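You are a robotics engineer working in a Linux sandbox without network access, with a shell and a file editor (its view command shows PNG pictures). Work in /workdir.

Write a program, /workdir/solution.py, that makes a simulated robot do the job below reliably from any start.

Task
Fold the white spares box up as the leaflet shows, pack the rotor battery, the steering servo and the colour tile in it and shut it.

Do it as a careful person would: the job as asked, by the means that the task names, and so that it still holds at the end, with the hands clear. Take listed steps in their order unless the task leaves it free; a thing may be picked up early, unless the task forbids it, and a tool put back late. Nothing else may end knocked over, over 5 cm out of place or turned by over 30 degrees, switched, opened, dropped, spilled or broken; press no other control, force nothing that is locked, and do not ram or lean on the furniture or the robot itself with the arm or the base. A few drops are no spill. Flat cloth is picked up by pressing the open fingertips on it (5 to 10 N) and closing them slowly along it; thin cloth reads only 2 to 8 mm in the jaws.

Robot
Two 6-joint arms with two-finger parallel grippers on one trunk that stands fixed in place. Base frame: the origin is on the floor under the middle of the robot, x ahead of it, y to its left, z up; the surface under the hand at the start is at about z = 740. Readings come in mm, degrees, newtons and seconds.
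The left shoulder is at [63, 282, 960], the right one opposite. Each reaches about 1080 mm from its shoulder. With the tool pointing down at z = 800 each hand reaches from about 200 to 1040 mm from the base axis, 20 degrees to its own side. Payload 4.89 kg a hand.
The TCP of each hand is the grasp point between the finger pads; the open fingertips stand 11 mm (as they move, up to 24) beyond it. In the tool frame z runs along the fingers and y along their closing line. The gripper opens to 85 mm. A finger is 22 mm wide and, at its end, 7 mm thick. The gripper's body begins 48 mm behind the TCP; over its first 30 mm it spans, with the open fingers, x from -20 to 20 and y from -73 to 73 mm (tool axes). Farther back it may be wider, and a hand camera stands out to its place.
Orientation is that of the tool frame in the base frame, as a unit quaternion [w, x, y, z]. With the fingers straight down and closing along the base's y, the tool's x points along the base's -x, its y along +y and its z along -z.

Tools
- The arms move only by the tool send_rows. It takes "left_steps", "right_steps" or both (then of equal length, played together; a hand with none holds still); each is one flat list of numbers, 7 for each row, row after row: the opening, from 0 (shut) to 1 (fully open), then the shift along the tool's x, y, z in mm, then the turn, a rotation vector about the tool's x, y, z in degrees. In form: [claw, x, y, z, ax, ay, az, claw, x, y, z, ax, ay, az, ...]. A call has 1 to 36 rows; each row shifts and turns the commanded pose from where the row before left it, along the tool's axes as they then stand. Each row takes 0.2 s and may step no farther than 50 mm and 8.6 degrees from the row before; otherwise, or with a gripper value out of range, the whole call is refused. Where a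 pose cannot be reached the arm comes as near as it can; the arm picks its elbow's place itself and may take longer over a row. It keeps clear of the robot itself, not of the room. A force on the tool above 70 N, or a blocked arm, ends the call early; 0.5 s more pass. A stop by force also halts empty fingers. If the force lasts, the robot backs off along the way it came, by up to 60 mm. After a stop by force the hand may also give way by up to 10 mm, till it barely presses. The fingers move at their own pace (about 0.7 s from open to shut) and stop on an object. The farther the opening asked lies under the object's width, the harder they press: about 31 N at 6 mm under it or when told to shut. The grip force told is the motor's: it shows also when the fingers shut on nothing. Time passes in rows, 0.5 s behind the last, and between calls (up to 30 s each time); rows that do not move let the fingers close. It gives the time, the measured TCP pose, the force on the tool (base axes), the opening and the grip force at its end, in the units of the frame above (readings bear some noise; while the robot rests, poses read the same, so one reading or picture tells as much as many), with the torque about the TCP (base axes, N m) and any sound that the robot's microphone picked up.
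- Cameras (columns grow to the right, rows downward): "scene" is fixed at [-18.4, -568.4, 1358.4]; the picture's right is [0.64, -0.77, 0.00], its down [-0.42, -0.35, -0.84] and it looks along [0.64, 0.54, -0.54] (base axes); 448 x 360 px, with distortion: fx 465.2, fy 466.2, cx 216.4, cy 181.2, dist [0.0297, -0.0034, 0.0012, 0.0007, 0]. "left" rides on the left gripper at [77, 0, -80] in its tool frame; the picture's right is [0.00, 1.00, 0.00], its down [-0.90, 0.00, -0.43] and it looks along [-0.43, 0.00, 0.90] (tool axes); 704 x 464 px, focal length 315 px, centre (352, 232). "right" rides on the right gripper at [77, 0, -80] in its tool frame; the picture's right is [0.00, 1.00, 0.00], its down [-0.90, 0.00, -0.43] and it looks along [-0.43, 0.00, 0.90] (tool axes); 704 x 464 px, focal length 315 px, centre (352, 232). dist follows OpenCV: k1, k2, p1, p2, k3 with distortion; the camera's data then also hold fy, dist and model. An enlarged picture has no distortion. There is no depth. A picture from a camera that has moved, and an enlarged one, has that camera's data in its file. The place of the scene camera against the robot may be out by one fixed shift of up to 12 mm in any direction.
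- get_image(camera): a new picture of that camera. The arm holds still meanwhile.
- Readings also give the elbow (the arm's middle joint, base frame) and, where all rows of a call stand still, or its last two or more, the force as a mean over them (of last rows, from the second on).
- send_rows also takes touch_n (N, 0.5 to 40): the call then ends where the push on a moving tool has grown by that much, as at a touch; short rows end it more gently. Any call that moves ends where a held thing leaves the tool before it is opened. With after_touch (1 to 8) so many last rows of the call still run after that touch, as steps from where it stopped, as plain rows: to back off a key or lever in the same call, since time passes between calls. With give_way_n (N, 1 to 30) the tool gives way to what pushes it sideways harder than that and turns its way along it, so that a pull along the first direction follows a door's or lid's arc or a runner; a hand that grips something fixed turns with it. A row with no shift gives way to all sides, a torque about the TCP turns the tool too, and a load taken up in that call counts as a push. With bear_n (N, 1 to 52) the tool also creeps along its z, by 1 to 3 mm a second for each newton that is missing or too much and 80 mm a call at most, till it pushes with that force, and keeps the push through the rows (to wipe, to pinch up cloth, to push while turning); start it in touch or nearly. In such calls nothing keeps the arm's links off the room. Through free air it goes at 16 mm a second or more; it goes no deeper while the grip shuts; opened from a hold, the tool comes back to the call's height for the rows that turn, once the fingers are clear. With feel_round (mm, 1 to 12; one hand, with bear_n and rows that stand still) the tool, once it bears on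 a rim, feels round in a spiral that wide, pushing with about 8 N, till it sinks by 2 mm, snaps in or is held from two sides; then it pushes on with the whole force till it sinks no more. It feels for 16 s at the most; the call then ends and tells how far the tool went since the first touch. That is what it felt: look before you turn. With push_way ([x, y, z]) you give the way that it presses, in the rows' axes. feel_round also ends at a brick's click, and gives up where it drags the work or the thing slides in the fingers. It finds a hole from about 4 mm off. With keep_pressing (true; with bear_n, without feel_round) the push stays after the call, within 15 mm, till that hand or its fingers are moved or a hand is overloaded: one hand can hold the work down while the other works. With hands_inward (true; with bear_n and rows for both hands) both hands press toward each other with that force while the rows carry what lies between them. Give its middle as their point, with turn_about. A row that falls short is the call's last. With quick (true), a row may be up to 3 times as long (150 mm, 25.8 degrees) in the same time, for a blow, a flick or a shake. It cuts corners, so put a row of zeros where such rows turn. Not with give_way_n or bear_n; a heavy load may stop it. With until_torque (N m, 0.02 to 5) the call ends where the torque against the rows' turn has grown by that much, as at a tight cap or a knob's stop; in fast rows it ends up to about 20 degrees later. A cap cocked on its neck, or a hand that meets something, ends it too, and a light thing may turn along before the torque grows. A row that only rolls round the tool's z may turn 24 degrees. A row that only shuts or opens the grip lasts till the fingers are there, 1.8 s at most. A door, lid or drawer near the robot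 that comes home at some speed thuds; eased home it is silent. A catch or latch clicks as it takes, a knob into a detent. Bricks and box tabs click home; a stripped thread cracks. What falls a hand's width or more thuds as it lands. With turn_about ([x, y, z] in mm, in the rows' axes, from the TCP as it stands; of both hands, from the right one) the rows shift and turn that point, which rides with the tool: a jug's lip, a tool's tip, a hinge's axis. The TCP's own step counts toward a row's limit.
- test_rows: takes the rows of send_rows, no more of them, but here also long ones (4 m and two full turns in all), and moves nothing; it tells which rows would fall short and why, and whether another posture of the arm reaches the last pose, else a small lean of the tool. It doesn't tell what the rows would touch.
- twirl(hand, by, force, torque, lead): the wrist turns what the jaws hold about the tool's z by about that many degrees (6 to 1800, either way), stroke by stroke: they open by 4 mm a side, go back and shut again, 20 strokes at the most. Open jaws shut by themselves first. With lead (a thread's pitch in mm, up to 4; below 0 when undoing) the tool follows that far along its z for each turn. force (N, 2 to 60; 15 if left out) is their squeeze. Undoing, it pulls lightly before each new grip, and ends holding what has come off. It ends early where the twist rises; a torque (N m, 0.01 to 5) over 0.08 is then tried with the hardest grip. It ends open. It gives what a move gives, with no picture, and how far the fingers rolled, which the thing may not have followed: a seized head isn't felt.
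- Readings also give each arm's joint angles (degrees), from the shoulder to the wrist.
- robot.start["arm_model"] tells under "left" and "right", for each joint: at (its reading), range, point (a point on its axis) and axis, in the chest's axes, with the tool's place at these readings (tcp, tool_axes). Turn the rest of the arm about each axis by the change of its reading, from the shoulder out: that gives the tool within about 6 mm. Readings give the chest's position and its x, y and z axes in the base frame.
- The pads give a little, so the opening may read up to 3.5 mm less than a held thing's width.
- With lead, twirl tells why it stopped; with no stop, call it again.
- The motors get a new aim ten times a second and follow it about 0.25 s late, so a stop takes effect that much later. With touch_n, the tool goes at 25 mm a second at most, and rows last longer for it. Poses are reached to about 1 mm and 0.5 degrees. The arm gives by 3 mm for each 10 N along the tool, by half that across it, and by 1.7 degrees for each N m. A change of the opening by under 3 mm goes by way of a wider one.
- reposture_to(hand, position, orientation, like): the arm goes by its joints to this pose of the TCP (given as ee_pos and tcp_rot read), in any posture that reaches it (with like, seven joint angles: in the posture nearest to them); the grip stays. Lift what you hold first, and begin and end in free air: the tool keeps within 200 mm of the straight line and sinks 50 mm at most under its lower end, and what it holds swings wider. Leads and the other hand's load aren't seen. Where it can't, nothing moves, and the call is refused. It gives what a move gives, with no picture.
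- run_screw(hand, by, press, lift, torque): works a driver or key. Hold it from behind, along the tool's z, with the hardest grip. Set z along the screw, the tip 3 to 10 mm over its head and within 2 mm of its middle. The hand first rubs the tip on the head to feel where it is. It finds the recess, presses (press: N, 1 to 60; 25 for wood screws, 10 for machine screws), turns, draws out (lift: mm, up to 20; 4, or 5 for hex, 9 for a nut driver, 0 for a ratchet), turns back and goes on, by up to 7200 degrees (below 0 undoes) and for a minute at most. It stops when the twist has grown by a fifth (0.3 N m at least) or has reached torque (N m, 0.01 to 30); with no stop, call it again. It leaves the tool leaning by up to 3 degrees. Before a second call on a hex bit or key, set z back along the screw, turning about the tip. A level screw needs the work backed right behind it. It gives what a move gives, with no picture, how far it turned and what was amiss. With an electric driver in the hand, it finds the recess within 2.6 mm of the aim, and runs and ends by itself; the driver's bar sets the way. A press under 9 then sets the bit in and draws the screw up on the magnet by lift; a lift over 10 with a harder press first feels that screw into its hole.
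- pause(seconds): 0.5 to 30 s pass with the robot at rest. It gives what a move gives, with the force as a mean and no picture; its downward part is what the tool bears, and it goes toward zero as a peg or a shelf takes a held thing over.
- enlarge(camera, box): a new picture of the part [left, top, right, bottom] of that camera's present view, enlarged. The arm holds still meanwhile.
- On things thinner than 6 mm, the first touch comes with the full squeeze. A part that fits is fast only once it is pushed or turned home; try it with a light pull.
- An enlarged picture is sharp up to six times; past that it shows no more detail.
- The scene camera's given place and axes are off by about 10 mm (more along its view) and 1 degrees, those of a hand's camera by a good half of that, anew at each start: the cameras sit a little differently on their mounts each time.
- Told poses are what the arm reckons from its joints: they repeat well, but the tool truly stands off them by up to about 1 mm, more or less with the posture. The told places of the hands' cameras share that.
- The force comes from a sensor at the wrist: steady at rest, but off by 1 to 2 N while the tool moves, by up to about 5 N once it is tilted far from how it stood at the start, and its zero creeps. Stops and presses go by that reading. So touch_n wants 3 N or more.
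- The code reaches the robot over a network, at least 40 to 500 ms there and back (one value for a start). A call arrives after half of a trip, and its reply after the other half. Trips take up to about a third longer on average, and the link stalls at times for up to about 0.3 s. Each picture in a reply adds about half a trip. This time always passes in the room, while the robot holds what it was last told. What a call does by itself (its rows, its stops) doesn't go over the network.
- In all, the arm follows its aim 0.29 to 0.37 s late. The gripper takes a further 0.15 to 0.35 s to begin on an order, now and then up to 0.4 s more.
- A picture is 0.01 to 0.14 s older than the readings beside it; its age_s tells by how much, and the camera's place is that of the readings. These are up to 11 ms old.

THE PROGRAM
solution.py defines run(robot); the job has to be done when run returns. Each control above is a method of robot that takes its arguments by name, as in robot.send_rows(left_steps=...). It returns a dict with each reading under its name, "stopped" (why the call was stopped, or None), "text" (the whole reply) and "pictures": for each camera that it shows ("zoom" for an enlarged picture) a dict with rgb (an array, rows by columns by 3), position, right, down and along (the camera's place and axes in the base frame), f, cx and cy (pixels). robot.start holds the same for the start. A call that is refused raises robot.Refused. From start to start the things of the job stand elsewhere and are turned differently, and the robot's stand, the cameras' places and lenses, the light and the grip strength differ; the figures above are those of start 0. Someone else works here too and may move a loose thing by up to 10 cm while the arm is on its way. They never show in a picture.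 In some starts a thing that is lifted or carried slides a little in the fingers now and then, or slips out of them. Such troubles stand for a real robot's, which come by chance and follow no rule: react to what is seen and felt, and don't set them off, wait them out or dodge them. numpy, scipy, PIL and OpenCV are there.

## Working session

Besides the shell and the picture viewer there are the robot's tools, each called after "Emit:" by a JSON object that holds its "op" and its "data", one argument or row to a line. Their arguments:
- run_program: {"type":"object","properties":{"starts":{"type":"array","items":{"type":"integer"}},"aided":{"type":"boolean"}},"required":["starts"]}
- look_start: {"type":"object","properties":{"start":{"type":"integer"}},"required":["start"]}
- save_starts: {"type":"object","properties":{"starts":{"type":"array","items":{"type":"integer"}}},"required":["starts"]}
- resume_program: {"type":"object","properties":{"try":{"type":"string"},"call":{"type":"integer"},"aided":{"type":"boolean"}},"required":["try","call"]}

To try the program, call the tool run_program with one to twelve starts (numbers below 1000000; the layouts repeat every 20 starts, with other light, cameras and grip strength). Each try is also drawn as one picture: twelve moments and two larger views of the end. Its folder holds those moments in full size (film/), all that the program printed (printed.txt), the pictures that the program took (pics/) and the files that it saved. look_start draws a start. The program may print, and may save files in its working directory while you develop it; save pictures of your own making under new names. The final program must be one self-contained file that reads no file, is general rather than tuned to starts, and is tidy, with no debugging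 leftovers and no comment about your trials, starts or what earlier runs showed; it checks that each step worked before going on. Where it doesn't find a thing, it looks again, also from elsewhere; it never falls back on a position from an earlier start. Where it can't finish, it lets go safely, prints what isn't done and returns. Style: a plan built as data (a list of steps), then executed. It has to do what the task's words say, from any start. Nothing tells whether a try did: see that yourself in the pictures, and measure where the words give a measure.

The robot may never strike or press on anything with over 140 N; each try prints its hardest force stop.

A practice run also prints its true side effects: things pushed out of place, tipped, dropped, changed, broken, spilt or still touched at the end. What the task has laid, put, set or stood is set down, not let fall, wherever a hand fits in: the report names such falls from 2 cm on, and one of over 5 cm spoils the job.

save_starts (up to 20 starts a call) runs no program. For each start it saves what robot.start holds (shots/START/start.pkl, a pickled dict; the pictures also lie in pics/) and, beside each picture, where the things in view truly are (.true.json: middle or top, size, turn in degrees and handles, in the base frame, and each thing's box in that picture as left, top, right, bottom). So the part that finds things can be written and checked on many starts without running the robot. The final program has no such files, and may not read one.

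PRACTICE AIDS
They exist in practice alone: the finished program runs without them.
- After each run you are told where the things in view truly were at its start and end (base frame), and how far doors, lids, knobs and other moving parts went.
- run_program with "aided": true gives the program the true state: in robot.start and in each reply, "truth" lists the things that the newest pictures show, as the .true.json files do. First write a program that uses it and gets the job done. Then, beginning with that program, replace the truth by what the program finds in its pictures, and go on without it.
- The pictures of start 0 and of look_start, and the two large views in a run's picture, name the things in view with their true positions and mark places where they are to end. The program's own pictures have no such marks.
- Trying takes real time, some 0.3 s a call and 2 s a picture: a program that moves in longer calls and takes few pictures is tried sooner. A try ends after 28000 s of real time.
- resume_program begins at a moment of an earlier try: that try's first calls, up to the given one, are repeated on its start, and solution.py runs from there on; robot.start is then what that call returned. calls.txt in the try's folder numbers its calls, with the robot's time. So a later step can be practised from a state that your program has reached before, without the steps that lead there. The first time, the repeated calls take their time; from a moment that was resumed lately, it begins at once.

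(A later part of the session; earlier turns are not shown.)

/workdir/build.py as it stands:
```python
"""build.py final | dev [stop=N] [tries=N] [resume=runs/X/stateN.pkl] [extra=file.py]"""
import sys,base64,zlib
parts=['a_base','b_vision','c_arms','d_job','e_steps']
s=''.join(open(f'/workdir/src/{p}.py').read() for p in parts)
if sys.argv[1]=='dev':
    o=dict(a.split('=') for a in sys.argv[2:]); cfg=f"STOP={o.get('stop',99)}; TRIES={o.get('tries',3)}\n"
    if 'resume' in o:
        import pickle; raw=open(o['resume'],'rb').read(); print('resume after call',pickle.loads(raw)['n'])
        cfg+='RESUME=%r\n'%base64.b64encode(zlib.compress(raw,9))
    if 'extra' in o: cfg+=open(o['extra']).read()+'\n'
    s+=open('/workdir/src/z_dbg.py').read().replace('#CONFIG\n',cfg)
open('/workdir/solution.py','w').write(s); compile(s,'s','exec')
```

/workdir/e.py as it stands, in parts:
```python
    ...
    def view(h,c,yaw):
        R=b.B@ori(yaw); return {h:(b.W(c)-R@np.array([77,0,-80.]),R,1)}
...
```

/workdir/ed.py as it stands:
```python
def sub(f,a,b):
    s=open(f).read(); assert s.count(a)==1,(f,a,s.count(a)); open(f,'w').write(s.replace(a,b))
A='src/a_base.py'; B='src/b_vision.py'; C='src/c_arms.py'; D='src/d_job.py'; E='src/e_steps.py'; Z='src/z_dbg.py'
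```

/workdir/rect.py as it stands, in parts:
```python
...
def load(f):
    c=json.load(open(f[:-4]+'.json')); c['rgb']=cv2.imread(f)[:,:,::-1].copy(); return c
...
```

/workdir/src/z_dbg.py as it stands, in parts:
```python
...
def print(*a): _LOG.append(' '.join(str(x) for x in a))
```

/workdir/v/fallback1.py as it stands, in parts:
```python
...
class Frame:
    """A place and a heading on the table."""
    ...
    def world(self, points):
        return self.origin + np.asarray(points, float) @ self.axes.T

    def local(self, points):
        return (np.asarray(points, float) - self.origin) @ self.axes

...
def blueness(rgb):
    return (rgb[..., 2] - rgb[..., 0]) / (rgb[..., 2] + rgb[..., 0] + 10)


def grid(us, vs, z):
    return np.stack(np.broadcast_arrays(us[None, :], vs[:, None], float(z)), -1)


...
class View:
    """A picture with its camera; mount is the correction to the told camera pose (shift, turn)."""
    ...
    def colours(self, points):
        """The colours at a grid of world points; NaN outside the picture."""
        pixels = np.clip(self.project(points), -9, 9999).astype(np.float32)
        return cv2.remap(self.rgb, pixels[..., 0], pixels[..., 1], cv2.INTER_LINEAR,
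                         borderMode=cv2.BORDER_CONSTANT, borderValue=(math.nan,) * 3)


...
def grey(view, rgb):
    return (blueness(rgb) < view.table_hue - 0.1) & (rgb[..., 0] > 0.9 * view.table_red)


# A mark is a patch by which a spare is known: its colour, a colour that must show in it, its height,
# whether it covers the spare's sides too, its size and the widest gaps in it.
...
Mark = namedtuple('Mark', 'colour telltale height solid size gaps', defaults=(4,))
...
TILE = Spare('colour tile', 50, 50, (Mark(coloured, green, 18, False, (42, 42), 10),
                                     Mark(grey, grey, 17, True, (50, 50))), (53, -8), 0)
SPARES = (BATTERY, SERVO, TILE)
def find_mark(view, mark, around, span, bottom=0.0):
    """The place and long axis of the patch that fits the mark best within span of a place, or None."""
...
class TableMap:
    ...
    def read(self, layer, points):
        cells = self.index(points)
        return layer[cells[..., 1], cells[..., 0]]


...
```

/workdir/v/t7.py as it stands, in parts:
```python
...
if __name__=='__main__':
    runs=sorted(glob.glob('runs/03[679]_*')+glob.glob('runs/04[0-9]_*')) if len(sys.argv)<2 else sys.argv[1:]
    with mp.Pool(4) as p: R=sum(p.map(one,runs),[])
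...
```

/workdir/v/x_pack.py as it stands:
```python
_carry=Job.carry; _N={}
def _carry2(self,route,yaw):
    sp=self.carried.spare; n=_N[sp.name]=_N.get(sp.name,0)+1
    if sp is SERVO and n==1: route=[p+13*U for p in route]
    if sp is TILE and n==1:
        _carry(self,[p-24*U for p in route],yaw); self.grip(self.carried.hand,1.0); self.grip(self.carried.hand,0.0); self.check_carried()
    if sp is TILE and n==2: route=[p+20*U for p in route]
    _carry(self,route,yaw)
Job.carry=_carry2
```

```bash
cd /workdir; cat runs/042_start44/printed.txt | tail -30; ls runs/042_start44/pics | grep png | tr '\n' ' '; grep -n "== 16" -A40 runs/042_start44/log.txt | cut -c1-150 | head -60
```

```text
pack the steering servo: the steering servo lies off its place
pack the colour tile: the colour tile slipped out of the fingers
pack the colour tile: the colour tile was not to be seen
pack the colour tile: the colour tile was not to be seen
pack the colour tile: the colour tile was not to be seen
pack the colour tile: the colour tile was not to be seen
pack the colour tile: the colour tile was not to be seen
END at step 16 {'RS': 90, 'LS': 90, 'RF': 90, 'LF': 90, 'RB': 87, 'LB': 87, 'FW': 89, 'WT': 87, 'IW': 92, 'BW': 45, 'LID': 8, 'FL': 99, 'RW': 47, 'LW': 48}
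287_left.png 289_left.png 291_left.png 293_left.png 303_left.png 305_left.png 307_left.png 309_left.png 311_left.png 321_left.png 323_left.png 325_left.png 328_right.png 330_right.png 340_left.png 342_left.png 344_left.png 346_left.png 349_right.png 351_right.png 354_left.png 356_left.png 359_right.png 362_right.png 365_left.png 367_left.png 369_left.png 371_left.png 374_right.png 376_right.png 379_left.png 381_left.png 384_right.png 386_right.png 390_left.png 392_left.png 394_left.png 396_left.png 399_right.png 401_right.png 404_left.png 406_left.png 409_right.png 411_right.png 415_left.png 417_left.png 419_left.png 421_left.png 424_right.png 426_right.png 429_left.png 431_left.png 434_right.png 436_right.png 439_left.png 441_left.png 444_left.png 446_left.png 449_right.png 451_right.png 454_left.png 456_left.png 459_right.png 461_right.png 37:== 16 pack the colour tile (after call 278)
38-  #279 t=540  |l [-12.8  59.7 238.8] F[-0.9  0.4 -1. ] o85 
39-  look 0.2 box471.6,-17.9,3.7 err[ 0.4 -0.1  0.3] 
40-  #281 t=542  |l [-39.1 330.1 269.7] F[-0.7  1.  -0.9] o85 
41-  #282 t=544  |r [ -86.8 -285.8  229. ] F[-0.1 -0.3 -0.3] o85 
42-  spare colour tile [-147.3 -284.5] 45 err [-0.5  1.1] 4
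43-  #284 t=546  |r [-148.  -285.    68.2] F[-0.5 -0.1  0.1] o78 
44-  spare colour tile [-149.4 -285.4] 45 err [1.6 0.4] 4
45-  #286 t=550  |r [-146.8 -284.8   13.3] F[-0.2 -0.1 -0.2] o78 
46-  #287 t=552  |r [-147.3 -284.8    6.2] F[-0.5 -0.2 -0.2] o51 
47-  #288 t=560  |r [28.2 -7.2 68.7] F[-0.  -0.4 -0.2] o51 
48-  #289 t=561  |r [28.3 -7.2 78.1] F[-0.3  0.2 -0.2] o85 
49-  #290 t=563  |r [28.3 -7.2 65. ] F[-0.2  0.1  0. ] o0 
50-pack the colour tile: the colour tile slipped out of the fingers
51-  #291 t=565  |r [ 28.6  -7.4 200. ] F[-0.1 -0.6 -0.5] o0 
52-  #292 t=568  |r [ -41.4 -398.3  270.6] F[-0.4  0.1 -0.5] o85 
53-  #293 t=570  |l [-13.3  59.1 239.8] F[-0.9  1.3 -1. ] o85 
54-  look 0.6 box472.2,-17.9,3.7 err[ 0.8 -0.1  0.3] 
55-  #295 t=572  |l [ 89.6  -7.5 229.4] F[-1.1  0.8 -0.9] o85 
56-  #297 t=574  |l [  0.9 172.4 289.2] F[-0.5  0.5 -0.9] o85 
57-  #299 t=576  |l [200.8 158.7 289.7] F[ 0.1  0.8 -1.2] o85 
58-  #301 t=578  |l [-40.4 329.2 269.7] F[-0.6  0.9 -1.3] o85 
59-  #302 t=580  |r [ -18.1 -127.2  289.6] F[-0.3  0.  -0.6] o85 
60-  #304 t=583  |r [ 181.3 -141.3  289.1] F[-0.3 -0.4 -0.1] o85 
61-  #306 t=587  |r [ -39.2 -400.7  270.6] F[-0.2 -0.5 -0.5] o85 
62-  #307 t=588  |l [ 17.7 421.6 289.2] F[-0.5  0.4 -1.4] o85 
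63-  #309 t=590  |l [217.6 407.4 288.8] F[-1.   1.3 -1.2] o85 
64-  #311 t=592  |l [-41.3 329.8 269.4] F[-0.9  0.8 -1.3] o85 
65-  #312 t=593  |r [ -34.2 -377.3  289.3] F[-0.  -0.7 -0.5] o85 
66-  #314 t=595  |r [ 165.6 -390.9  288.6] F[-0.2 -0.7 -0.7] o85 
67-pack the colour tile: the colour tile was not to be seen
68-  #316 t=598  |r [ -40.4 -399.9  269.8] F[-0.  -0.6 -0.6] o85 
69-  #317 t=600  |l [-13.   59.  238.5] F[-0.8  1.1 -1. ] o85 
70-  look 0.2 box472.0,-17.9,3.7 err[ 1.  -0.1  0.3] 
71-  #319 t=602  |l [ 90.5  -7.4 228.8] F[-0.6  0.5 -0.9] o85 
72-  #321 t=604  |l [  0.9 172.3 288.8] F[-0.8  0.5 -0.7] o85 
73-  #323 t=606  |l [201.  159.6 288.9] F[-0.6  1.1 -1. ] o85 
74-  #325 t=608  |l [-40.5 329.2 269.2] F[-0.2  1.3 -1.1] o85 
75-  #326 t=610  |r [ -18.2 -127.   289.4] F[-0.2 -0.9 -0.3] o85 
76-  #328 t=613  |r [ 180.  -140.4  289.4] F[-0.3 -0.2 -0.1] o85 
77-  #330 t=616  |r [ -40.8 -400.   270. ] F[ 0.1 -0.2 -0.4] o85 
```

```bash
cd /workdir; cat > v/t8.py <<'EOF'
exec(open('v/t2.py').read().split("if __name__")[0])
import pickle
d=pickle.load(open('runs/042_start44/state16.pkl','rb')); box=Frame(*d['box'])
fs=['runs/042_start44/pics/%s.png'%n for n in ('342_left','344_left','346_left','351_right')]
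out=[]
for f in fs:
    v=View(load(f),d['mounts']['left' if 'left' in f else 'right'])
    rgb=v.colours(box.world(grid(np.arange(-120,120.),np.arange(-100,100.),20)))
    b=blueness(cv2.GaussianBlur(np.nan_to_num(rgb),(0,0),1.5))
    m=np.clip((b-v.card_hue+0.05)*1500,0,255).astype(np.uint8)
    print(f,v.card_hue,v.table_hue,v.table_red)
    out.append(np.vstack([np.nan_to_num(rgb).astype(np.uint8),np.dstack([m]*3)]))
cv2.imwrite('v/o.png',cv2.resize(np.hstack(out)[...,::-1],None,fx=1.3,fy=1.3))
EOF
python3 v/t8.py
```

```text
runs/042_start44/pics/342_left.png -0.0054945056 0.26086956 63.0
runs/042_start44/pics/344_left.png -0.0028653296 0.25609756 72.0
runs/042_start44/pics/346_left.png -0.007556675 0.25233644 62.0
runs/042_start44/pics/351_right.png -0.0038314175 0.25862068 70.0
```

View /workdir/v/o.png

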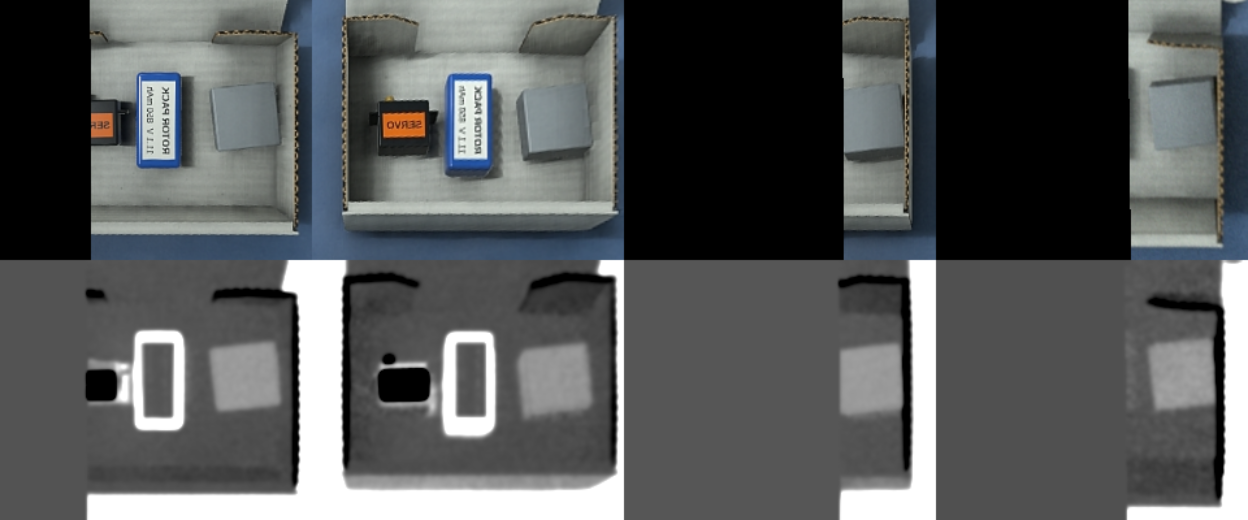

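```bash
cd /workdir; python3 - <<'EOF'
from ed import *
sub(B,'''# A mark is a patch by''','''def bluish_grey(view, rgb):
    return grey(view, rgb) & (blueness(cv2.blur(rgb, (3, 3))) > view.card_hue + 0.03)


# A mark is a patch by''')
sub(B,'''Mark(grey, grey, 17, True, (50, 50))), (53, -8), 0)''','''Mark(grey, grey, 17, True, (50, 50)),
                                     Mark(bluish_grey, grey, 17, True, (50, 50), 2)), (53, -8), 0)''')
EOF
cat > v/t9.py <<'EOF'
exec(open('v/t2.py').read().split("if __name__")[0])
import pickle
d=pickle.load(open('runs/042_start44/state16.pkl','rb')); box=Frame(*d['box'])
for f in sorted(glob.glob('runs/042_start44/pics/*.png'))[11:26]:
    v=View(load(f),d['mounts']['left' if 'left' in f else 'right'])
    r=[find_mark(v,m,box,300) for m in TILE.marks]
    print(f[-14:],[None if x is None else (box.local(x.origin)[:2],round(x.yaw)) for x in r])
EOF
python3 v/t9.py; sed -i "s#glob.glob('runs/04\[0-9\]_\*')#glob.glob('runs/040_*')#" v/t7.py; python3 v/t7.py 2>&1 | tail -40
```

```text
s/325_left.png [None, None, None]
/328_right.png [None, (array([-148.31, -283.56]), 49), None]
/330_right.png [None, None, None]
s/340_left.png [None, None, (array([ 70.39, -11.42]), 88)]
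s/342_left.png [None, None, (array([ 69.72, -10.94]), 88)]
s/344_left.png [None, None, None]
s/346_left.png [None, None, None]
/349_right.png [None, None, (array([70.27, -9.58]), -90)]
/351_right.png [None, None, (array([69.21, -9.48]), -90)]
s/354_left.png [None, None, None]
s/356_left.png [None, None, None]
/359_right.png [None, None, None]
/362_right.png [None, None, None]
s/365_left.png [None, None, (array([ 70.03, -11.52]), -3)]
s/367_left.png [None, None, (array([ 69.5 , -10.98]), 88)]
  far 036_start20/pics/305_left.png steering servo table 1 325 [-135.  257.]
  far 036_start20/pics/321_left.png steering servo table 1 325 [-136.  254.]
  far 036_start20/pics/337_left.png steering servo box 1 276 [-137.  255.]
  far 036_start20/pics/355_left.png steering servo box 1 275 [-136.  254.]
  far 037_start56/pics/282_left.png rotor battery table 0 13 [ 81. 315.]
  far 039_start26/pics/348_left.png rotor battery box 3 17 [16.  0.]
  far 039_start26/pics/388_right.png steering servo table 1 715 [ 441. -294.]
  far 039_start26/pics/413_right.png steering servo box 1 573 [ 441. -297.]
  far 039_start44/pics/266_left.png rotor battery table 0 26 [  5. 365.]
MISS runs/039_start44/pics/266_left.png steering servo table [None, None]
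  far 039_start44/pics/270_left.png rotor battery table 0 89 [-57. 373.]
  far 039_start44/pics/270_left.png rotor battery table 2 89 [-56. 373.]
  far 039_start44/pics/272_left.png rotor battery table 0 90 [-57. 377.]
  far 039_start44/pics/272_left.png rotor battery table 2 89 [-56. 377.]
  far 039_start44/pics/274_left.png rotor battery table 0 90 [-57. 377.]
  far 039_start44/pics/274_left.png rotor battery table 2 90 [-57. 377.]
  far 039_start44/pics/276_left.png rotor battery table 0 91 [-59. 375.]
  far 039_start44/pics/276_left.png rotor battery table 2 91 [-58. 375.]
('rotor battery', 'table') [18 18 18  0 18  0  0]
('rotor battery', 'box') [36 36 30 35  0  3  0]
('steering servo', 'table') [21 20 20 20  0  0  0]
('steering servo', 'box') [31 31 31  0  0  0  0]
('colour tile', 'table') [17 17 17 17 15  0  0]
('colour tile', 'box') [17 17 17  0  0  0  0]
```

```bash
cd /workdir; python3 build.py dev resume=runs/039_start44/state15.pkl extra=v/x_pack.py
```

```text
resume after call 244
```

Emit:
{"op": "resume_program", "data": {
  "try": "039_start44",
  "call": 244,
  "aided": true
}}

```text
start 44: the program ran to its end; ended at 705 s after 128 calls; force stops 0; side effects: none; picture: runs/043_start44/film.png
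truly, at the start (base frame, mm): white spares box middle [466.0, -17.0, 741.0], turned -177.0 degrees; rotor battery middle [477.0, 344.0, 750.0], turned 74.0 degrees; white spares box inside top [466.0, -19.0, 743.0], turned -177.0 degrees; steering servo middle [443.0, 232.0, 750.0], turned 108.0 degrees; colour tile middle [342.0, -311.0, 749.0], turned 139.0 degrees; white spares box left lid wing middle [587.0, -199.0, 741.0], turned to 0.0 degrees (shut 90.0, open 0.0); white spares box lid flap middle [482.0, -288.0, 741.0], turned to 0.0 degrees (shut 90.0, open 0.0); white spares box lid middle [477.0, -202.0, 741.0], turned to -0.0 degrees (shut 90.0, open 0.0); white spares box left back ear middle [591.0, -105.0, 741.0], turned to 0.0 degrees (shut 90.0, open 0.0); leaflet middle [753.0, 69.0, 873.0], turned -76.0 degrees; white spares box left front ear middle [580.0, 87.0, 741.0], turned to -0.0 degrees (shut 90.0, open 0.0); white spares box back wall middle [472.0, -112.0, 741.0], turned to -0.0 degrees (shut 90.0, open 0.0); white spares box inner wall middle [457.0, 131.0, 741.0], turned to 0.0 degrees (shut 90.0, open 0.0); white spares box wall top middle [459.0, 105.0, 741.0], turned to -0.0 degrees (shut 90.0, open 0.0); white spares box right lid wing middle [368.0, -212.0, 741.0], turned to 0.0 degrees (shut 90.0, open 0.0); white spares box left side middle [586.0, -10.0, 741.0], turned to 0.0 degrees (shut 90.0, open 0.0)
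truly, at the end (base frame, mm): white spares box middle [472.0, -17.0, 741.0], turned -177.0 degrees; white spares box inside top [472.0, -19.0, 743.0], turned -177.0 degrees; white spares box wall top middle [468.0, 51.0, 789.0], turned to 87.1 degrees (shut 90.0, open 0.0); white spares box front wall middle [467.0, 54.0, 765.0], turned to 89.4 degrees (shut 90.0, open 0.0); white spares box right front ear middle [400.0, 47.0, 765.0], turned to 89.6 degrees (shut 90.0, open 0.0); white spares box inner wall middle [468.0, 47.0, 766.0], turned to 92.0 degrees (shut 90.0, open 0.0); white spares box lid flap middle [468.0, 40.0, 763.0], turned to 98.7 degrees (shut 90.0, open 0.0); white spares box lid middle [472.0, -22.0, 785.0], turned to 92.6 degrees (shut 90.0, open 0.0); white spares box back wall middle [476.0, -89.0, 765.0], turned to 90.5 degrees (shut 90.0, open 0.0); white spares box right side middle [375.0, -23.0, 765.0], turned to 89.9 degrees (shut 90.0, open 0.0); white spares box right lid wing middle [379.0, -26.0, 767.0], turned to 87.7 degrees (shut 90.0, open 0.0); white spares box left side middle [568.0, -12.0, 765.0], turned to 89.8 degrees (shut 90.0, open 0.0)
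truly, parts that move: white spares box left lid wing turns from 90 (shut) to 0 (open) degrees: 0 at the start, 0 to 94.1 on the way, 87.7 at the end; white spares box lid flap turns from 90 (shut) to 0 (open) degrees: 0 at the start, 0 to 99 on the way, 98.7 at the end; white spares box lid turns from 90 (shut) to 0 (open) degrees: -0 at the start, -0 to 92.6 on the way, 92.6 at the end; white spares box left back ear turns from 90 (shut) to 0 (open) degrees: 0 at the start, 0 to 90 on the way, 90 at the end; white spares box left front ear turns from 90 (shut) to 0 (open) degrees: -0 at the start, -0 to -0 on the way, -0 at the end; white spares box back wall turns from 90 (shut) to 0 (open) degrees: -0 at the start, -0 to 90.5 on the way, 90.5 at the end; white spares box inner wall turns from 90 (shut) to 0 (open) degrees: 0 at the start, 0 to 92 on the way, 92 at the end; white spares box wall top turns from 90 (shut) to 0 (open) degrees: -0 at the start, -0 to 87.1 on the way, 87.1 at the end
pack the steering servo: the steering servo lies off its place
pack the colour tile: the colour tile slipped out of the fingers
pack the colour tile: the colour tile lies off its place
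pack the colour tile: the colour tile lies off its place
END at step 18 {'RS': 90, 'LS': 90, 'RF': 90, 'RB': 90, 'LB': 90, 'FW': 89, 'WT': 87, 'IW': 92, 'BW': 90, 'LID': 93, 'FL': 99, 'RW': 88, 'LW': 88}
```

```bash
cd /workdir; awk '/== 16/,/== 17/' runs/043_start44/log.txt | cut -c1-150 | grep -v "o85 $" | head -80
```

```text
== 16 pack the colour tile (after call 279)
  look 0.6 box471.6,-17.7,3.8 err[ 0.4 -0.4  0.2] 
  spare colour tile [-147.6 -284.8] 45 err [-0.5  1.4] 4
  #285 t=547  |r [-147.9 -284.7   68. ] F[-0.4  0.   0. ] o78 
  spare colour tile [-149.9 -284.7] 47 err [ 1.1 -0.2] 2
  #287 t=550  |r [-146.8 -284.9   13.7] F[-0.2 -0.1 -0.2] o78 
  #288 t=553  |r [-147.1 -284.8    6.7] F[-0.5  0.  -0.4] o51 
  #289 t=560  |r [29.2 -7.8 68.2] F[-0.2 -0.3 -0.5] o51 
  #291 t=563  |r [29.2 -7.8 64.9] F[-0.2  0.   0.1] o0 
pack the colour tile: the colour tile slipped out of the fingers
  #292 t=565  |r [ 28.4  -7.7 200.1] F[-0.2 -0.6 -0.7] o0 
  look 0.7 box472.1,-18.0,3.8 err[ 0.9 -0.1  0.2] 
  spare colour tile [ 77.  -13.2] -87 err [-1.4 -4.8] 1
  spare colour tile [ 73.8 -12.5] -86 err [-0.7 -1.6] 0
  #300 t=575  |l [ 75.2 -12.7  67.6] F[-0.9  0.6 -1.1] o68 
  #302 t=578  |l [ 75.  -13.2  12.6] F[-0.6  1.  -1.1] o68 
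  #303 t=580  |l [ 75.  -13.3   8.6] F[-0.5  1.1 -1.1] o50 
  #304 t=582  |l [73.7 -8.6 68. ] F[-0.8  0.7 -1.7] o50 
  #305 t=584  |l [74.  -8.9 20.6] F[-0.3  0.5 -0.9] o50 
  #306 t=587  |l [74.1 -8.8  8.8] F[-0.3  0.3 -0.9] o50 stopped in row 11 (left hand): the force on the tool changed by as much as was asked; the 
  #307 t=588  |l [74.1 -8.8 11. ] F[-0.3  0.9 -1.1] o61 
  #308 t=590  |l [ 74.6  -8.8 200. ] F[-0.8  1.4 -1.6] o61 
  look 0.4 box472.1,-17.7,3.8 err[ 0.9 -0.3  0.2] 
  spare colour tile [72.6 -9.4] -87 err [-0.4 -1.1] 1
pack the colour tile: the colour tile lies off its place
  look 0.2 box471.9,-17.8,3.7 err[ 1.1 -0.2  0.3] 
  spare colour tile [73.  -9.2] -86 err [-0.3 -1.3] 0
  #317 t=600  |l [72.9 -9.3 67.2] F[-0.4  0.9 -1.3] o68 
  #319 t=603  |l [73.1 -9.7 13.1] F[-0.3  1.2 -0.7] o68 
  #320 t=604  |l [73.  -9.7  9.1] F[-1.   1.2  1.9] o50 
  #321 t=606  |l [53.2 -8.4 68. ] F[-0.4  0.9 -1.8] o50 
  #322 t=609  |l [53.  -8.2 20.5] F[-0.3  1.2 -1.4] o50 
  #323 t=612  |l [53.3 -8.3  9.2] F[-0.3  1.4 -0.7] o50 stopped in row 10 (left hand): the force on the tool changed by as much as was asked; the 
  #324 t=613  |l [53.3 -8.2 11.6] F[-0.9  1.6 -1. ] o61 
  #325 t=615  |l [ 52.7  -8.3 200.2] F[-0.6  1.3 -1.5] o61 
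  look 0.2 box471.7,-17.8,3.8 err[ 1.3 -0.3  0.2] 
  spare colour tile [64.4 -9.2] -86 err [-0.9 -1.5] -0
pack the colour tile: the colour tile lies off its place
  look 0.2 box471.8,-17.9,3.7 err[ 1.2 -0.2  0.3] 
  spare colour tile [64.2 -9.1] 4 err [-1.4  0.8] -0
  #334 t=624  |l [63.7 -9.4 67.8] F[-0.5  1.1 -0.7] o68 
  #336 t=627  |l [63.7 -9.  13.1] F[-0.7  0.7 -1. ] o68 
  #337 t=629  |l [63.5 -8.6  9.2] F[-1.   0.6 -1.1] o50 
  #338 t=630  |l [53.1 -8.1 68.3] F[-0.2  1.  -1.5] o50 
  #339 t=633  |l [52.8 -7.6 20.6] F[-0.8  1.3 -1.4] o50 
  #340 t=636  |l [53.1 -7.6  9. ] F[-1.   1.  -0.8] o50 stopped in row 11 (left hand): the force on the tool changed by as much as was asked; the 
  #341 t=637  |l [53.1 -7.8 11.3] F[-0.9  1.2 -1. ] o61 
  #342 t=639  |l [ 52.2  -7.1 200.4] F[-0.2  0.8 -1.5] o61 
  look 0.2 box471.7,-18.0,3.7 err[ 1.3 -0.1  0.3] 
  spare colour tile [53.7 -8.6] 4 err [-0.8  1.2] 0
== 17 shut the lid with its wings and flap inside (after call 346)
```

```bash
cd /workdir; python3 build.py final; python3 - <<'EOF'
import ast,re,collections
s=open('solution.py').read(); t=ast.parse(s)
names=collections.Counter(re.findall(r'[A-Za-z_][A-Za-z_0-9]*',s))
for n in ast.walk(t):
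    if isinstance(n,(ast.FunctionDef,ast.ClassDef)) and names[n.name]<2: print('unused def',n.name)
for n in t.body:
    if isinstance(n,ast.Assign):
        for x in ast.walk(n.targets[0]):
            if isinstance(x,ast.Name) and names[x.id]<2: print('unused const',x.id)
for f in ast.walk(t):
    if isinstance(f,ast.FunctionDef):
        st={x.id for x in ast.walk(f) if isinstance(x,ast.Name) and isinstance(x.ctx,ast.Store)}|{a.arg for a in f.args.args}
        ld={x.id for x in ast.walk(f) if isinstance(x,ast.Name) and isinstance(x.ctx,ast.Load)}
        u=st-ld-{'_','self'}
        if u: print(f.name,u)
print(max(len(l) for l in s.split('\n')),len(s.split('\n')))
EOF
grep -n "truth\|open(\|pickle\|debug\|start " solution.py
```

```text
unused def run
green {'view'}
129 1343
784:        start = foot + panel.out * (panel.length + BLADE + 5)
785:        self.travel(hand, start + 28 * Z, axes)
789:            self.trace(hand, [start + level * Z], axes)
877:        start = self.arms.aim[hand]
```

Emit:
{"op": "run_program", "data": {
  "starts": [200,202,204,207,208,209,211,212,213,214]
}}

```text
start 200: the program ran to its end; ended at 640 s after 327 calls; force stops 0; side effects: none; picture: runs/044_start200/film.png
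truly, at the start (base frame, mm): white spares box middle [482.0, 30.0, 741.0], turned -157.0 degrees; rotor battery middle [551.0, 303.0, 750.0], turned 151.0 degrees; white spares box inside top [483.0, 28.0, 743.0], turned -157.0 degrees; steering servo middle [646.0, 236.0, 750.0], turned -63.0 degrees; colour tile middle [600.0, -392.0, 749.0], turned -68.0 degrees; white spares box left front ear middle [554.0, 166.0, 741.0], turned to -0.0 degrees (shut 90.0, open 0.0); white spares box right lid wing middle [455.0, -186.0, 741.0], turned to 0.0 degrees (shut 90.0, open 0.0); white spares box lid flap middle [588.0, -219.0, 741.0], turned to 0.0 degrees (shut 90.0, open 0.0); white spares box lid middle [555.0, -141.0, 741.0], turned to -0.0 degrees (shut 90.0, open 0.0); white spares box inner wall middle [424.0, 166.0, 741.0], turned to 0.0 degrees (shut 90.0, open 0.0); white spares box wall top middle [434.0, 142.0, 741.0], turned to -0.0 degrees (shut 90.0, open 0.0); white spares box front wall middle [445.0, 117.0, 741.0], turned to -0.0 degrees (shut 90.0, open 0.0); white spares box left side middle [593.0, 77.0, 741.0], turned to 0.0 degrees (shut 90.0, open 0.0); white spares box right back ear middle [409.0, -104.0, 741.0], turned to 0.0 degrees (shut 90.0, open 0.0); white spares box back wall middle [520.0, -58.0, 741.0], turned to -0.0 degrees (shut 90.0, open 0.0); white spares box left lid wing middle [657.0, -100.0, 741.0], turned to 0.0 degrees (shut 90.0, open 0.0)
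truly, at the end (base frame, mm): white spares box inside top [499.0, 35.0, 743.0], turned -171.0 degrees; white spares box wall top middle [488.0, 104.0, 788.0], turned to 90.8 degrees (shut 90.0, open 0.0); white spares box front wall middle [488.0, 107.0, 765.0], turned to 89.4 degrees (shut 90.0, open 0.0); white spares box inner wall middle [489.0, 100.0, 765.0], turned to 88.3 degrees (shut 90.0, open 0.0); white spares box lid flap middle [490.0, 94.0, 763.0], turned to 98.8 degrees (shut 90.0, open 0.0); white spares box lid middle [499.0, 32.0, 785.0], turned to 92.4 degrees (shut 90.0, open 0.0); white spares box back wall middle [510.0, -34.0, 765.0], turned to 90.5 degrees (shut 90.0, open 0.0); white spares box right side middle [403.0, 22.0, 765.0], turned to 90.2 degrees (shut 90.0, open 0.0); white spares box right lid wing middle [408.0, 20.0, 767.0], turned to 87.8 degrees (shut 90.0, open 0.0); white spares box left lid wing middle [591.0, 48.0, 767.0], turned to 87.8 degrees (shut 90.0, open 0.0); white spares box left side middle [594.0, 51.0, 765.0], turned to 90.3 degrees (shut 90.0, open 0.0)
truly, parts that move: white spares box left front ear turns from 90 (shut) to 0 (open) degrees: -0 at the start, -73.4 to 140.7 on the way, 89.6 at the end; white spares box right lid wing turns from 90 (shut) to 0 (open) degrees: 0 at the start, 0 to 91.4 on the way, 87.8 at the end; white spares box lid flap turns from 90 (shut) to 0 (open) degrees: 0 at the start, 0 to 168.4 on the way, 98.8 at the end; white spares box lid turns from 90 (shut) to 0 (open) degrees: -0 at the start, -0.3 to 92.4 on the way, 92.4 at the end; white spares box inner wall turns from 90 (shut) to 0 (open) degrees: 0 at the start, 0 to 109.4 on the way, 88.3 at the end; white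 spares box wall top turns from 90 (shut) to 0 (open) degrees: -0 at the start, -0.1 to 98.7 on the way, 90.8 at the end; white spares box front wall turns from 90 (shut) to 0 (open) degrees: -0 at the start, -0 to 91.2 on the way, 89.4 at the end; white spares box left side turns from 90 (shut) to 0 (open) degrees: 0 at the start, 0 to 159.3 on the way, 90.3 at the end
done: find the blank and the spares
done: make room round the blank
done: fold the far side up
done: fold the near side up
done: fold the near back ear in
done: fold the far back ear in
done: fold the far front ear in
done: fold the near front ear in
done: raise the front wall
done: roll the inner wall into its slots
done: fold the far wing up
done: fold the near wing up
done: fold the flap up
done: raise the back wall
done: pack the rotor battery
done: pack the steering servo
done: pack the colour tile
done: shut the lid with its wings and flap inside

start 202: the program ran to its end; ended at 807 s after 326 calls; force stops 0; side effects: none; picture: runs/044_start202/film.png
truly, at the start (base frame, mm): white spares box middle [527.0, 102.0, 741.0], turned 175.0 degrees; rotor battery middle [592.0, 320.0, 750.0], turned 177.0 degrees; white spares box inside top [527.0, 100.0, 743.0], turned 175.0 degrees; steering servo middle [625.0, 439.0, 750.0], turned 89.0 degrees; colour tile middle [619.0, -275.0, 749.0], turned 151.0 degrees; white spares box left lid wing middle [619.0, -96.0, 741.0], turned to 0.0 degrees (shut 90.0, open 0.0); white spares box left back ear middle [637.0, -4.0, 741.0], turned to 0.0 degrees (shut 90.0, open 0.0); white spares box lid middle [510.0, -83.0, 741.0], turned to -0.0 degrees (shut 90.0, open 0.0); white spares box lid flap middle [502.0,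 -168.0, 741.0], turned to 0.0 degrees (shut 90.0, open 0.0); white spares box back wall middle [518.0, 7.0, 741.0], turned to -0.0 degrees (shut 90.0, open 0.0); white spares box inner wall middle [541.0, 250.0, 741.0], turned to 0.0 degrees (shut 90.0, open 0.0); white spares box left side middle [646.0, 91.0, 741.0], turned to 0.0 degrees (shut 90.0, open 0.0); white spares box wall top middle [538.0, 223.0, 741.0], turned to -0.0 degrees (shut 90.0, open 0.0); leaflet middle [900.0, 33.0, 873.0], turned -74.0 degrees; white spares box left front ear middle [655.0, 188.0, 741.0], turned to -0.0 degrees (shut 90.0, open 0.0); white spares box front wall middle [536.0, 197.0, 741.0], turned to -0.0 degrees (shut 90.0, open 0.0)
truly, at the end (base frame, mm): white spares box middle [552.0, 86.0, 741.0], turned 175.0 degrees; white spares box inside top [552.0, 84.0, 743.0], turned 175.0 degrees; white spares box wall top middle [559.0, 154.0, 789.0], turned to 90.3 degrees (shut 90.0, open 0.0); white spares box front wall middle [559.0, 157.0, 765.0], turned to 89.4 degrees (shut 90.0, open 0.0); white spares box inner wall middle [559.0, 150.0, 765.0], turned to 88.9 degrees (shut 90.0, open 0.0); white spares box lid flap middle [558.0, 143.0, 763.0], turned to 99.9 degrees (shut 90.0, open 0.0); white spares box lid middle [552.0, 81.0, 785.0], turned to 92.6 degrees (shut 90.0, open 0.0); white spares box back wall middle [546.0, 15.0, 765.0], turned to 90.5 degrees (shut 90.0, open 0.0); white spares box right side middle [457.0, 95.0, 765.0], turned to 90.3 degrees (shut 90.0, open 0.0); white spares box right lid wing middle [460.0, 92.0, 767.0], turned to 87.8 degrees (shut 90.0, open 0.0); white spares box left lid wing middle [645.0, 75.0, 767.0], turned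 to 87.8 degrees (shut 90.0, open 0.0); white spares box left side middle [648.0, 77.0, 765.0], turned to 90.4 degrees (shut 90.0, open 0.0)
truly, parts that move: white spares box left lid wing turns from 90 (shut) to 0 (open) degrees: 0 at the start, 0 to 94.6 on the way, 87.8 at the end; white spares box left back ear turns from 90 (shut) to 0 (open) degrees: 0 at the start, -74.3 to 154 on the way, 90 at the end; white spares box lid turns from 90 (shut) to 0 (open) degrees: -0 at the start, -0.4 to 92.6 on the way, 92.6 at the end; white spares box lid flap turns from 90 (shut) to 0 (open) degrees: 0 at the start, 0 to 169.4 on the way, 99.9 at the end; white spares box back wall turns from 90 (shut) to 0 (open) degrees: -0 at the start, -0.2 to 90.5 on the way, 90.5 at the end; white spares box inner wall turns from 90 (shut) to 0 (open) degrees: 0 at the start, 0 to 108.8 on the way, 88.9 at the end; white spares box left side turns from 90 (shut) to 0 (open) degrees: 0 at the start, 0 to 159.5 on the way, 90.4 at the end; white spares box wall top turns from 90 (shut) to 0 (open) degrees: -0 at the start, -0 to 98.7 on the way, 90.3 at the end
done: find the blank and the spares
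done: make room round the blank
done: fold the far side up
done: fold the near side up
done: fold the near back ear in
done: fold the far back ear in
done: fold the far front ear in
done: fold the near front ear in
done: raise the front wall
done: roll the inner wall into its slots
done: fold the far wing up
done: fold the near wing up
done: fold the flap up
done: raise the back wall
done: pack the rotor battery
done: pack the steering servo
done: pack the colour tile
done: shut the lid with its wings and flap inside

start 204: the program ran to its end; ended at 748 s after 312 calls; force stops 0; side effects: none; picture: runs/044_start204/film.png
truly, at the start (base frame, mm): white spares box middle [466.0, -17.0, 741.0], turned -177.0 degrees; rotor battery middle [477.0, 344.0, 750.0], turned 74.0 degrees; white spares box inside top [466.0, -19.0, 743.0], turned -177.0 degrees; steering servo middle [443.0, 232.0, 750.0], turned 108.0 degrees; colour tile middle [342.0, -311.0, 749.0], turned 139.0 degrees; white spares box left lid wing middle [587.0, -198.0, 741.0], turned to 0.0 degrees (shut 90.0, open 0.0); white spares box left back ear middle [591.0, -104.0, 741.0], turned to 0.0 degrees (shut 90.0, open 0.0); leaflet middle [753.0, 69.0, 873.0], turned -76.0 degrees; white spares box left side middle [586.0, -10.0, 741.0], turned to 0.0 degrees (shut 90.0, open 0.0); white spares box lid middle [477.0, -202.0, 741.0], turned to -0.0 degrees (shut 90.0, open 0.0); white spares box back wall middle [472.0, -112.0, 741.0], turned to -0.0 degrees (shut 90.0, open 0.0); white spares box lid flap middle [482.0, -288.0, 741.0], turned to 0.0 degrees (shut 90.0, open 0.0); white spares box left front ear middle [580.0, 87.0, 741.0], turned to -0.0 degrees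 (shut 90.0, open 0.0); white spares box right lid wing middle [368.0, -212.0, 741.0], turned to 0.0 degrees (shut 90.0, open 0.0); white spares box right back ear middle [352.0, -119.0, 741.0], turned to 0.0 degrees (shut 90.0, open 0.0); white spares box front wall middle [460.0, 78.0, 741.0], turned to -0.0 degrees (shut 90.0, open 0.0)
truly, at the end (base frame, mm): white spares box inside top [473.0, -18.0, 743.0], turned -176.0 degrees; white spares box wall top middle [468.0, 52.0, 789.0], turned to 89.5 degrees (shut 90.0, open 0.0); white spares box front wall middle [468.0, 55.0, 765.0], turned to 89.4 degrees (shut 90.0, open 0.0); white spares box inner wall middle [468.0, 48.0, 765.0], turned to 89.6 degrees (shut 90.0, open 0.0); white spares box lid flap middle [469.0, 41.0, 763.0], turned to 99.1 degrees (shut 90.0, open 0.0); white spares box lid middle [473.0, -21.0, 785.0], turned to 92.6 degrees (shut 90.0, open 0.0); white spares box back wall middle [478.0, -88.0, 765.0], turned to 90.5 degrees (shut 90.0, open 0.0); white spares box right side middle [376.0, -23.0, 765.0], turned to 89.9 degrees (shut 90.0, open 0.0); white spares box right lid wing middle [380.0, -26.0, 767.0], turned to 87.8 degrees (shut 90.0, open 0.0); white spares box left side middle [569.0, -10.0, 765.0], turned to 89.9 degrees (shut 90.0, open 0.0)
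truly, parts that move: white spares box left lid wing turns from 90 (shut) to 0 (open) degrees: 0 at the start, 0 to 92.9 on the way, 87.8 at the end; white spares box left back ear turns from 90 (shut) to 0 (open) degrees: 0 at the start, -75 to 152.2 on the way, 90 at the end; white spares box left side turns from 90 (shut) to 0 (open) degrees: 0 at the start, 0 to 159.8 on the way, 89.9 at the end; white spares box lid turns from 90 (shut) to 0 (open) degrees: -0 at the start, -0.3 to 92.6 on the way, 92.6 at the end; white spares box back wall turns from 90 (shut) to 0 (open) degrees: -0 at the start, -0.2 to 90.5 on the way, 90.5 at the end; white spares box lid flap turns from 90 (shut) to 0 (open) degrees: 0 at the start, 0 to 168 on the way, 99.1 at the end; white spares box left front ear turns from 90 (shut) to 0 (open) degrees: -0 at the start, -75.1 to 141.1 on the way, 89.6 at the end; white spares box right lid wing turns from 90 (shut) to 0 (open) degrees: 0 at the start, 0 to 93.2 on the way, 87.8 at the end
done: find the blank and the spares
done: make room round the blank
done: fold the far side up
done: fold the near side up
done: fold the near back ear in
done: fold the far back ear in
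done: fold the far front ear in
done: fold the near front ear in
done: raise the front wall
done: roll the inner wall into its slots
done: fold the far wing up
done: fold the near wing up
done: fold the flap up
done: raise the back wall
pack the rotor battery: the fingers missed the rotor battery
done: pack the rotor battery
done: pack the steering servo
done: pack the colour tile
done: shut the lid with its wings and flap inside

start 207: the program ran to its end; ended at 670 s after 317 calls; force stops 0; side effects: none; picture: runs/044_start207/film.png
truly, at the start (base frame, mm): white spares box middle [409.0, 69.0, 741.0], turned 175.0 degrees; rotor battery middle [368.0, 332.0, 750.0], turned -84.0 degrees; white spares box inside top [408.0, 67.0, 743.0], turned 175.0 degrees; steering servo middle [511.0, 281.0, 750.0], turned -111.0 degrees; colour tile middle [443.0, -335.0, 749.0], turned 31.0 degrees; white spares box left back ear middle [519.0, -36.0, 741.0], turned to 0.0 degrees (shut 90.0, open 0.0); white spares box left lid wing middle [500.0, -128.0, 741.0], turned to 0.0 degrees (shut 90.0, open 0.0); white spares box left side middle [528.0, 58.0, 741.0], turned to 0.0 degrees (shut 90.0, open 0.0); white spares box back wall middle [400.0, -26.0, 741.0], turned to -0.0 degrees (shut 90.0, open 0.0); white spares box lid middle [391.0, -115.0, 741.0], turned to 0.0 degrees (shut 90.0, open 0.0); leaflet middle [778.0, 114.0, 873.0], turned -81.0 degrees; white spares box lid flap middle [383.0, -200.0, 741.0], turned to 0.0 degrees (shut 90.0, open 0.0); white spares box left front ear middle [537.0, 155.0, 741.0], turned to -0.0 degrees (shut 90.0, open 0.0); white spares box inner wall middle [422.0, 217.0, 741.0], turned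 to 0.0 degrees (shut 90.0, open 0.0); white spares box front wall middle [417.0, 164.0, 741.0], turned to -0.0 degrees (shut 90.0, open 0.0); white spares box wall top middle [420.0, 191.0, 741.0], turned to -0.0 degrees (shut 90.0, open 0.0)
truly, at the end (base frame, mm): white spares box inside top [413.0, 69.0, 743.0], turned 175.0 degrees; white spares box wall top middle [419.0, 139.0, 789.0], turned to 90.0 degrees (shut 90.0, open 0.0); white spares box front wall middle [419.0, 142.0, 765.0], turned to 89.4 degrees (shut 90.0, open 0.0); white spares box lid flap middle [418.0, 128.0, 763.0], turned to 99.5 degrees (shut 90.0, open 0.0); white spares box lid middle [413.0, 66.0, 785.0], turned to 92.5 degrees (shut 90.0, open 0.0); white spares box back wall middle [407.0, -1.0, 765.0], turned to 90.5 degrees (shut 90.0, open 0.0); white spares box right side middle [317.0, 78.0, 765.0], turned to 90.2 degrees (shut 90.0, open 0.0); white spares box right lid wing middle [321.0, 76.0, 767.0], turned to 87.8 degrees (shut 90.0, open 0.0); white spares box left lid wing middle [506.0, 60.0, 767.0], turned to 87.8 degrees (shut 90.0, open 0.0); white spares box left side middle [509.0, 62.0, 765.0], turned to 90.3 degrees (shut 90.0, open 0.0)
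truly, parts that move: white spares box left back ear turns from 90 (shut) to 0 (open) degrees: 0 at the start, -74.7 to 152.7 on the way, 90 at the end; white spares box left lid wing turns from 90 (shut) to 0 (open) degrees: 0 at the start, 0 to 93.4 on the way, 87.8 at the end; white spares box left side turns from 90 (shut) to 0 (open) degrees: 0 at the start, 0 to 159.7 on the way, 90.3 at the end; white spares box back wall turns from 90 (shut) to 0 (open) degrees: -0 at the start, -0.2 to 90.5 on the way, 90.5 at the end; white spares box lid turns from 90 (shut) to 0 (open) degrees: 0 at the start, -0.3 to 92.5 on the way, 92.5 at the end; white spares box lid flap turns from 90 (shut) to 0 (open) degrees: 0 at the start, 0 to 169.2 on the way, 99.5 at the end; white spares box left front ear turns from 90 (shut) to 0 (open) degrees: -0 at the start, -74.8 to 141.7 on the way, 89.6 at the end; white spares box inner wall turns from 90 (shut) to 0 (open) degrees: 0 at the start, 0 to 109.5 on the way, 89.1 at the end
done: find the blank and the spares
done: make room round the blank
done: fold the far side up
done: fold the near side up
done: fold the near back ear in
done: fold the far back ear in
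done: fold the far front ear in
done: fold the near front ear in
done: raise the front wall
done: roll the inner wall into its slots
done: fold the far wing up
done: fold the near wing up
done: fold the flap up
done: raise the back wall
pack the rotor battery: the fingers missed the rotor battery
done: pack the rotor battery
done: pack the steering servo
done: pack the colour tile
done: shut the lid with its wings and flap inside

start 208: the program ran to its end; ended at 700 s after 307 calls; force stops 0; side effects: none; picture: runs/044_start208/film.png
truly, at the start (base frame, mm): white spares box middle [461.0, 31.0, 741.0], turned 178.0 degrees; rotor battery middle [516.0, 245.0, 750.0], turned 90.0 degrees; white spares box inside top [461.0, 30.0, 743.0], turned 178.0 degrees; steering servo middle [590.0, 335.0, 750.0], turned -19.0 degrees; colour tile middle [493.0, -347.0, 749.0], turned -67.0 degrees; white spares box left lid wing middle [565.0, -160.0, 741.0], turned to 0.0 degrees (shut 90.0, open 0.0); white spares box lid middle [456.0, -154.0, 741.0], turned to -0.0 degrees (shut 90.0, open 0.0); white spares box left back ear middle [578.0, -67.0, 741.0], turned to 0.0 degrees (shut 90.0, open 0.0); white spares box back wall middle [459.0, -64.0, 741.0], turned to -0.0 degrees (shut 90.0, open 0.0); white spares box lid flap middle [453.0, -239.0, 741.0], turned to 0.0 degrees (shut 90.0, open 0.0); white spares box inner wall middle [466.0, 180.0, 741.0], turned to 0.0 degrees (shut 90.0, open 0.0); leaflet middle [790.0, -57.0, 873.0], turned -92.0 degrees; white spares box wall top middle [465.0, 153.0, 741.0], turned to -0.0 degrees (shut 90.0, open 0.0); white spares box left front ear middle [584.0, 125.0, 741.0], turned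 to -0.0 degrees (shut 90.0, open 0.0); white spares box front wall middle [464.0, 127.0, 741.0], turned to -0.0 degrees (shut 90.0, open 0.0); white spares box left side middle [582.0, 28.0, 741.0], turned to 0.0 degrees (shut 90.0, open 0.0)
truly, at the end (base frame, mm): white spares box middle [469.0, 32.0, 741.0], turned 179.0 degrees; white spares box inside top [469.0, 31.0, 743.0], turned 179.0 degrees; white spares box wall top middle [471.0, 101.0, 789.0], turned to 90.2 degrees (shut 90.0, open 0.0); white spares box front wall middle [471.0, 104.0, 765.0], turned to 89.4 degrees (shut 90.0, open 0.0); white spares box inner wall middle [471.0, 97.0, 765.0], turned to 89.0 degrees (shut 90.0, open 0.0); white spares box lid flap middle [471.0, 90.0, 762.0], turned to 99.8 degrees (shut 90.0, open 0.0); white spares box lid middle [469.0, 28.0, 785.0], turned to 92.6 degrees (shut 90.0, open 0.0); white spares box back wall middle [467.0, -39.0, 765.0], turned to 90.5 degrees (shut 90.0, open 0.0); white spares box right side middle [373.0, 35.0, 765.0], turned to 90.0 degrees (shut 90.0, open 0.0); white spares box right lid wing middle [376.0, 32.0, 767.0], turned to 87.8 degrees (shut 90.0, open 0.0); white spares box left side middle [566.0, 30.0, 765.0], turned to 90.0 degrees (shut 90.0, open 0.0)
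truly, parts that move: white spares box left lid wing turns from 90 (shut) to 0 (open) degrees: 0 at the start, 0 to 94.3 on the way, 87.8 at the end; white spares box lid turns from 90 (shut) to 0 (open) degrees: -0 at the start, -0.4 to 92.6 on the way, 92.6 at the end; white spares box left back ear turns from 90 (shut) to 0 (open) degrees: 0 at the start, -73.5 to 154.3 on the way, 90 at the end; white spares box back wall turns from 90 (shut) to 0 (open) degrees: -0 at the start, -0.2 to 90.5 on the way, 90.5 at the end; white spares box lid flap turns from 90 (shut) to 0 (open) degrees: 0 at the start, 0 to 169.3 on the way, 99.8 at the end; white spares box inner wall turns from 90 (shut) to 0 (open) degrees: 0 at the start, 0 to 108.3 on the way, 89 at the end; white spares box wall top turns from 90 (shut) to 0 (open) degrees: -0 at the start, -0 to 97.9 on the way, 90.2 at the end; white spares box left front ear turns from 90 (shut) to 0 (open) degrees: -0 at the start, -73.5 to 140.6 on the way, 89.6 at the end
done: find the blank and the spares
done: make room round the blank
done: fold the far side up
done: fold the near side up
done: fold the near back ear in
done: fold the far back ear in
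done: fold the far front ear in
done: fold the near front ear in
done: raise the front wall
done: roll the inner wall into its slots
done: fold the far wing up
done: fold the near wing up
done: fold the flap up
done: raise the back wall
done: pack the rotor battery
done: pack the steering servo
done: pack the colour tile
done: shut the lid with its wings and flap inside

start 209: the program ran to its end; ended at 780 s after 389 calls; force stops 0; side effects: none; picture: runs/044_start209/film.png
truly, at the start (base frame, mm): white spares box middle [592.0, 107.0, 741.0], turned -179.0 degrees; rotor battery middle [573.0, 336.0, 750.0], turned -60.0 degrees; white spares box inside top [592.0, 105.0, 743.0], turned -179.0 degrees; steering servo middle [485.0, 327.0, 750.0], turned 16.0 degrees; colour tile middle [651.0, -235.0, 749.0], turned -21.0 degrees; white spares box lid middle [594.0, -79.0, 741.0], turned to -0.0 degrees (shut 90.0, open 0.0); white spares box inner wall middle [591.0, 255.0, 741.0], turned to 0.0 degrees (shut 90.0, open 0.0); white spares box right lid wing middle [484.0, -83.0, 741.0], turned to 0.0 degrees (shut 90.0, open 0.0); white spares box lid flap middle [595.0, -164.0, 741.0], turned to 0.0 degrees (shut 90.0, open 0.0); white spares box wall top middle [591.0, 229.0, 741.0], turned to -0.0 degrees (shut 90.0, open 0.0); white spares box back wall middle [593.0, 11.0, 741.0], turned to -0.0 degrees (shut 90.0, open 0.0); white spares box right back ear middle [473.0, 11.0, 741.0], turned to 0.0 degrees (shut 90.0, open 0.0); white spares box right front ear middle [471.0, 203.0, 741.0], turned to -0.0 degrees (shut 90.0, open 0.0); white spares box left lid wing middle [704.0, -81.0, 741.0], turned to 0.0 degrees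 (shut 90.0, open 0.0); white spares box front wall middle [591.0, 202.0, 741.0], turned to -0.0 degrees (shut 90.0, open 0.0); white spares box left back ear middle [713.0, 13.0, 741.0], turned to 0.0 degrees (shut 90.0, open 0.0)
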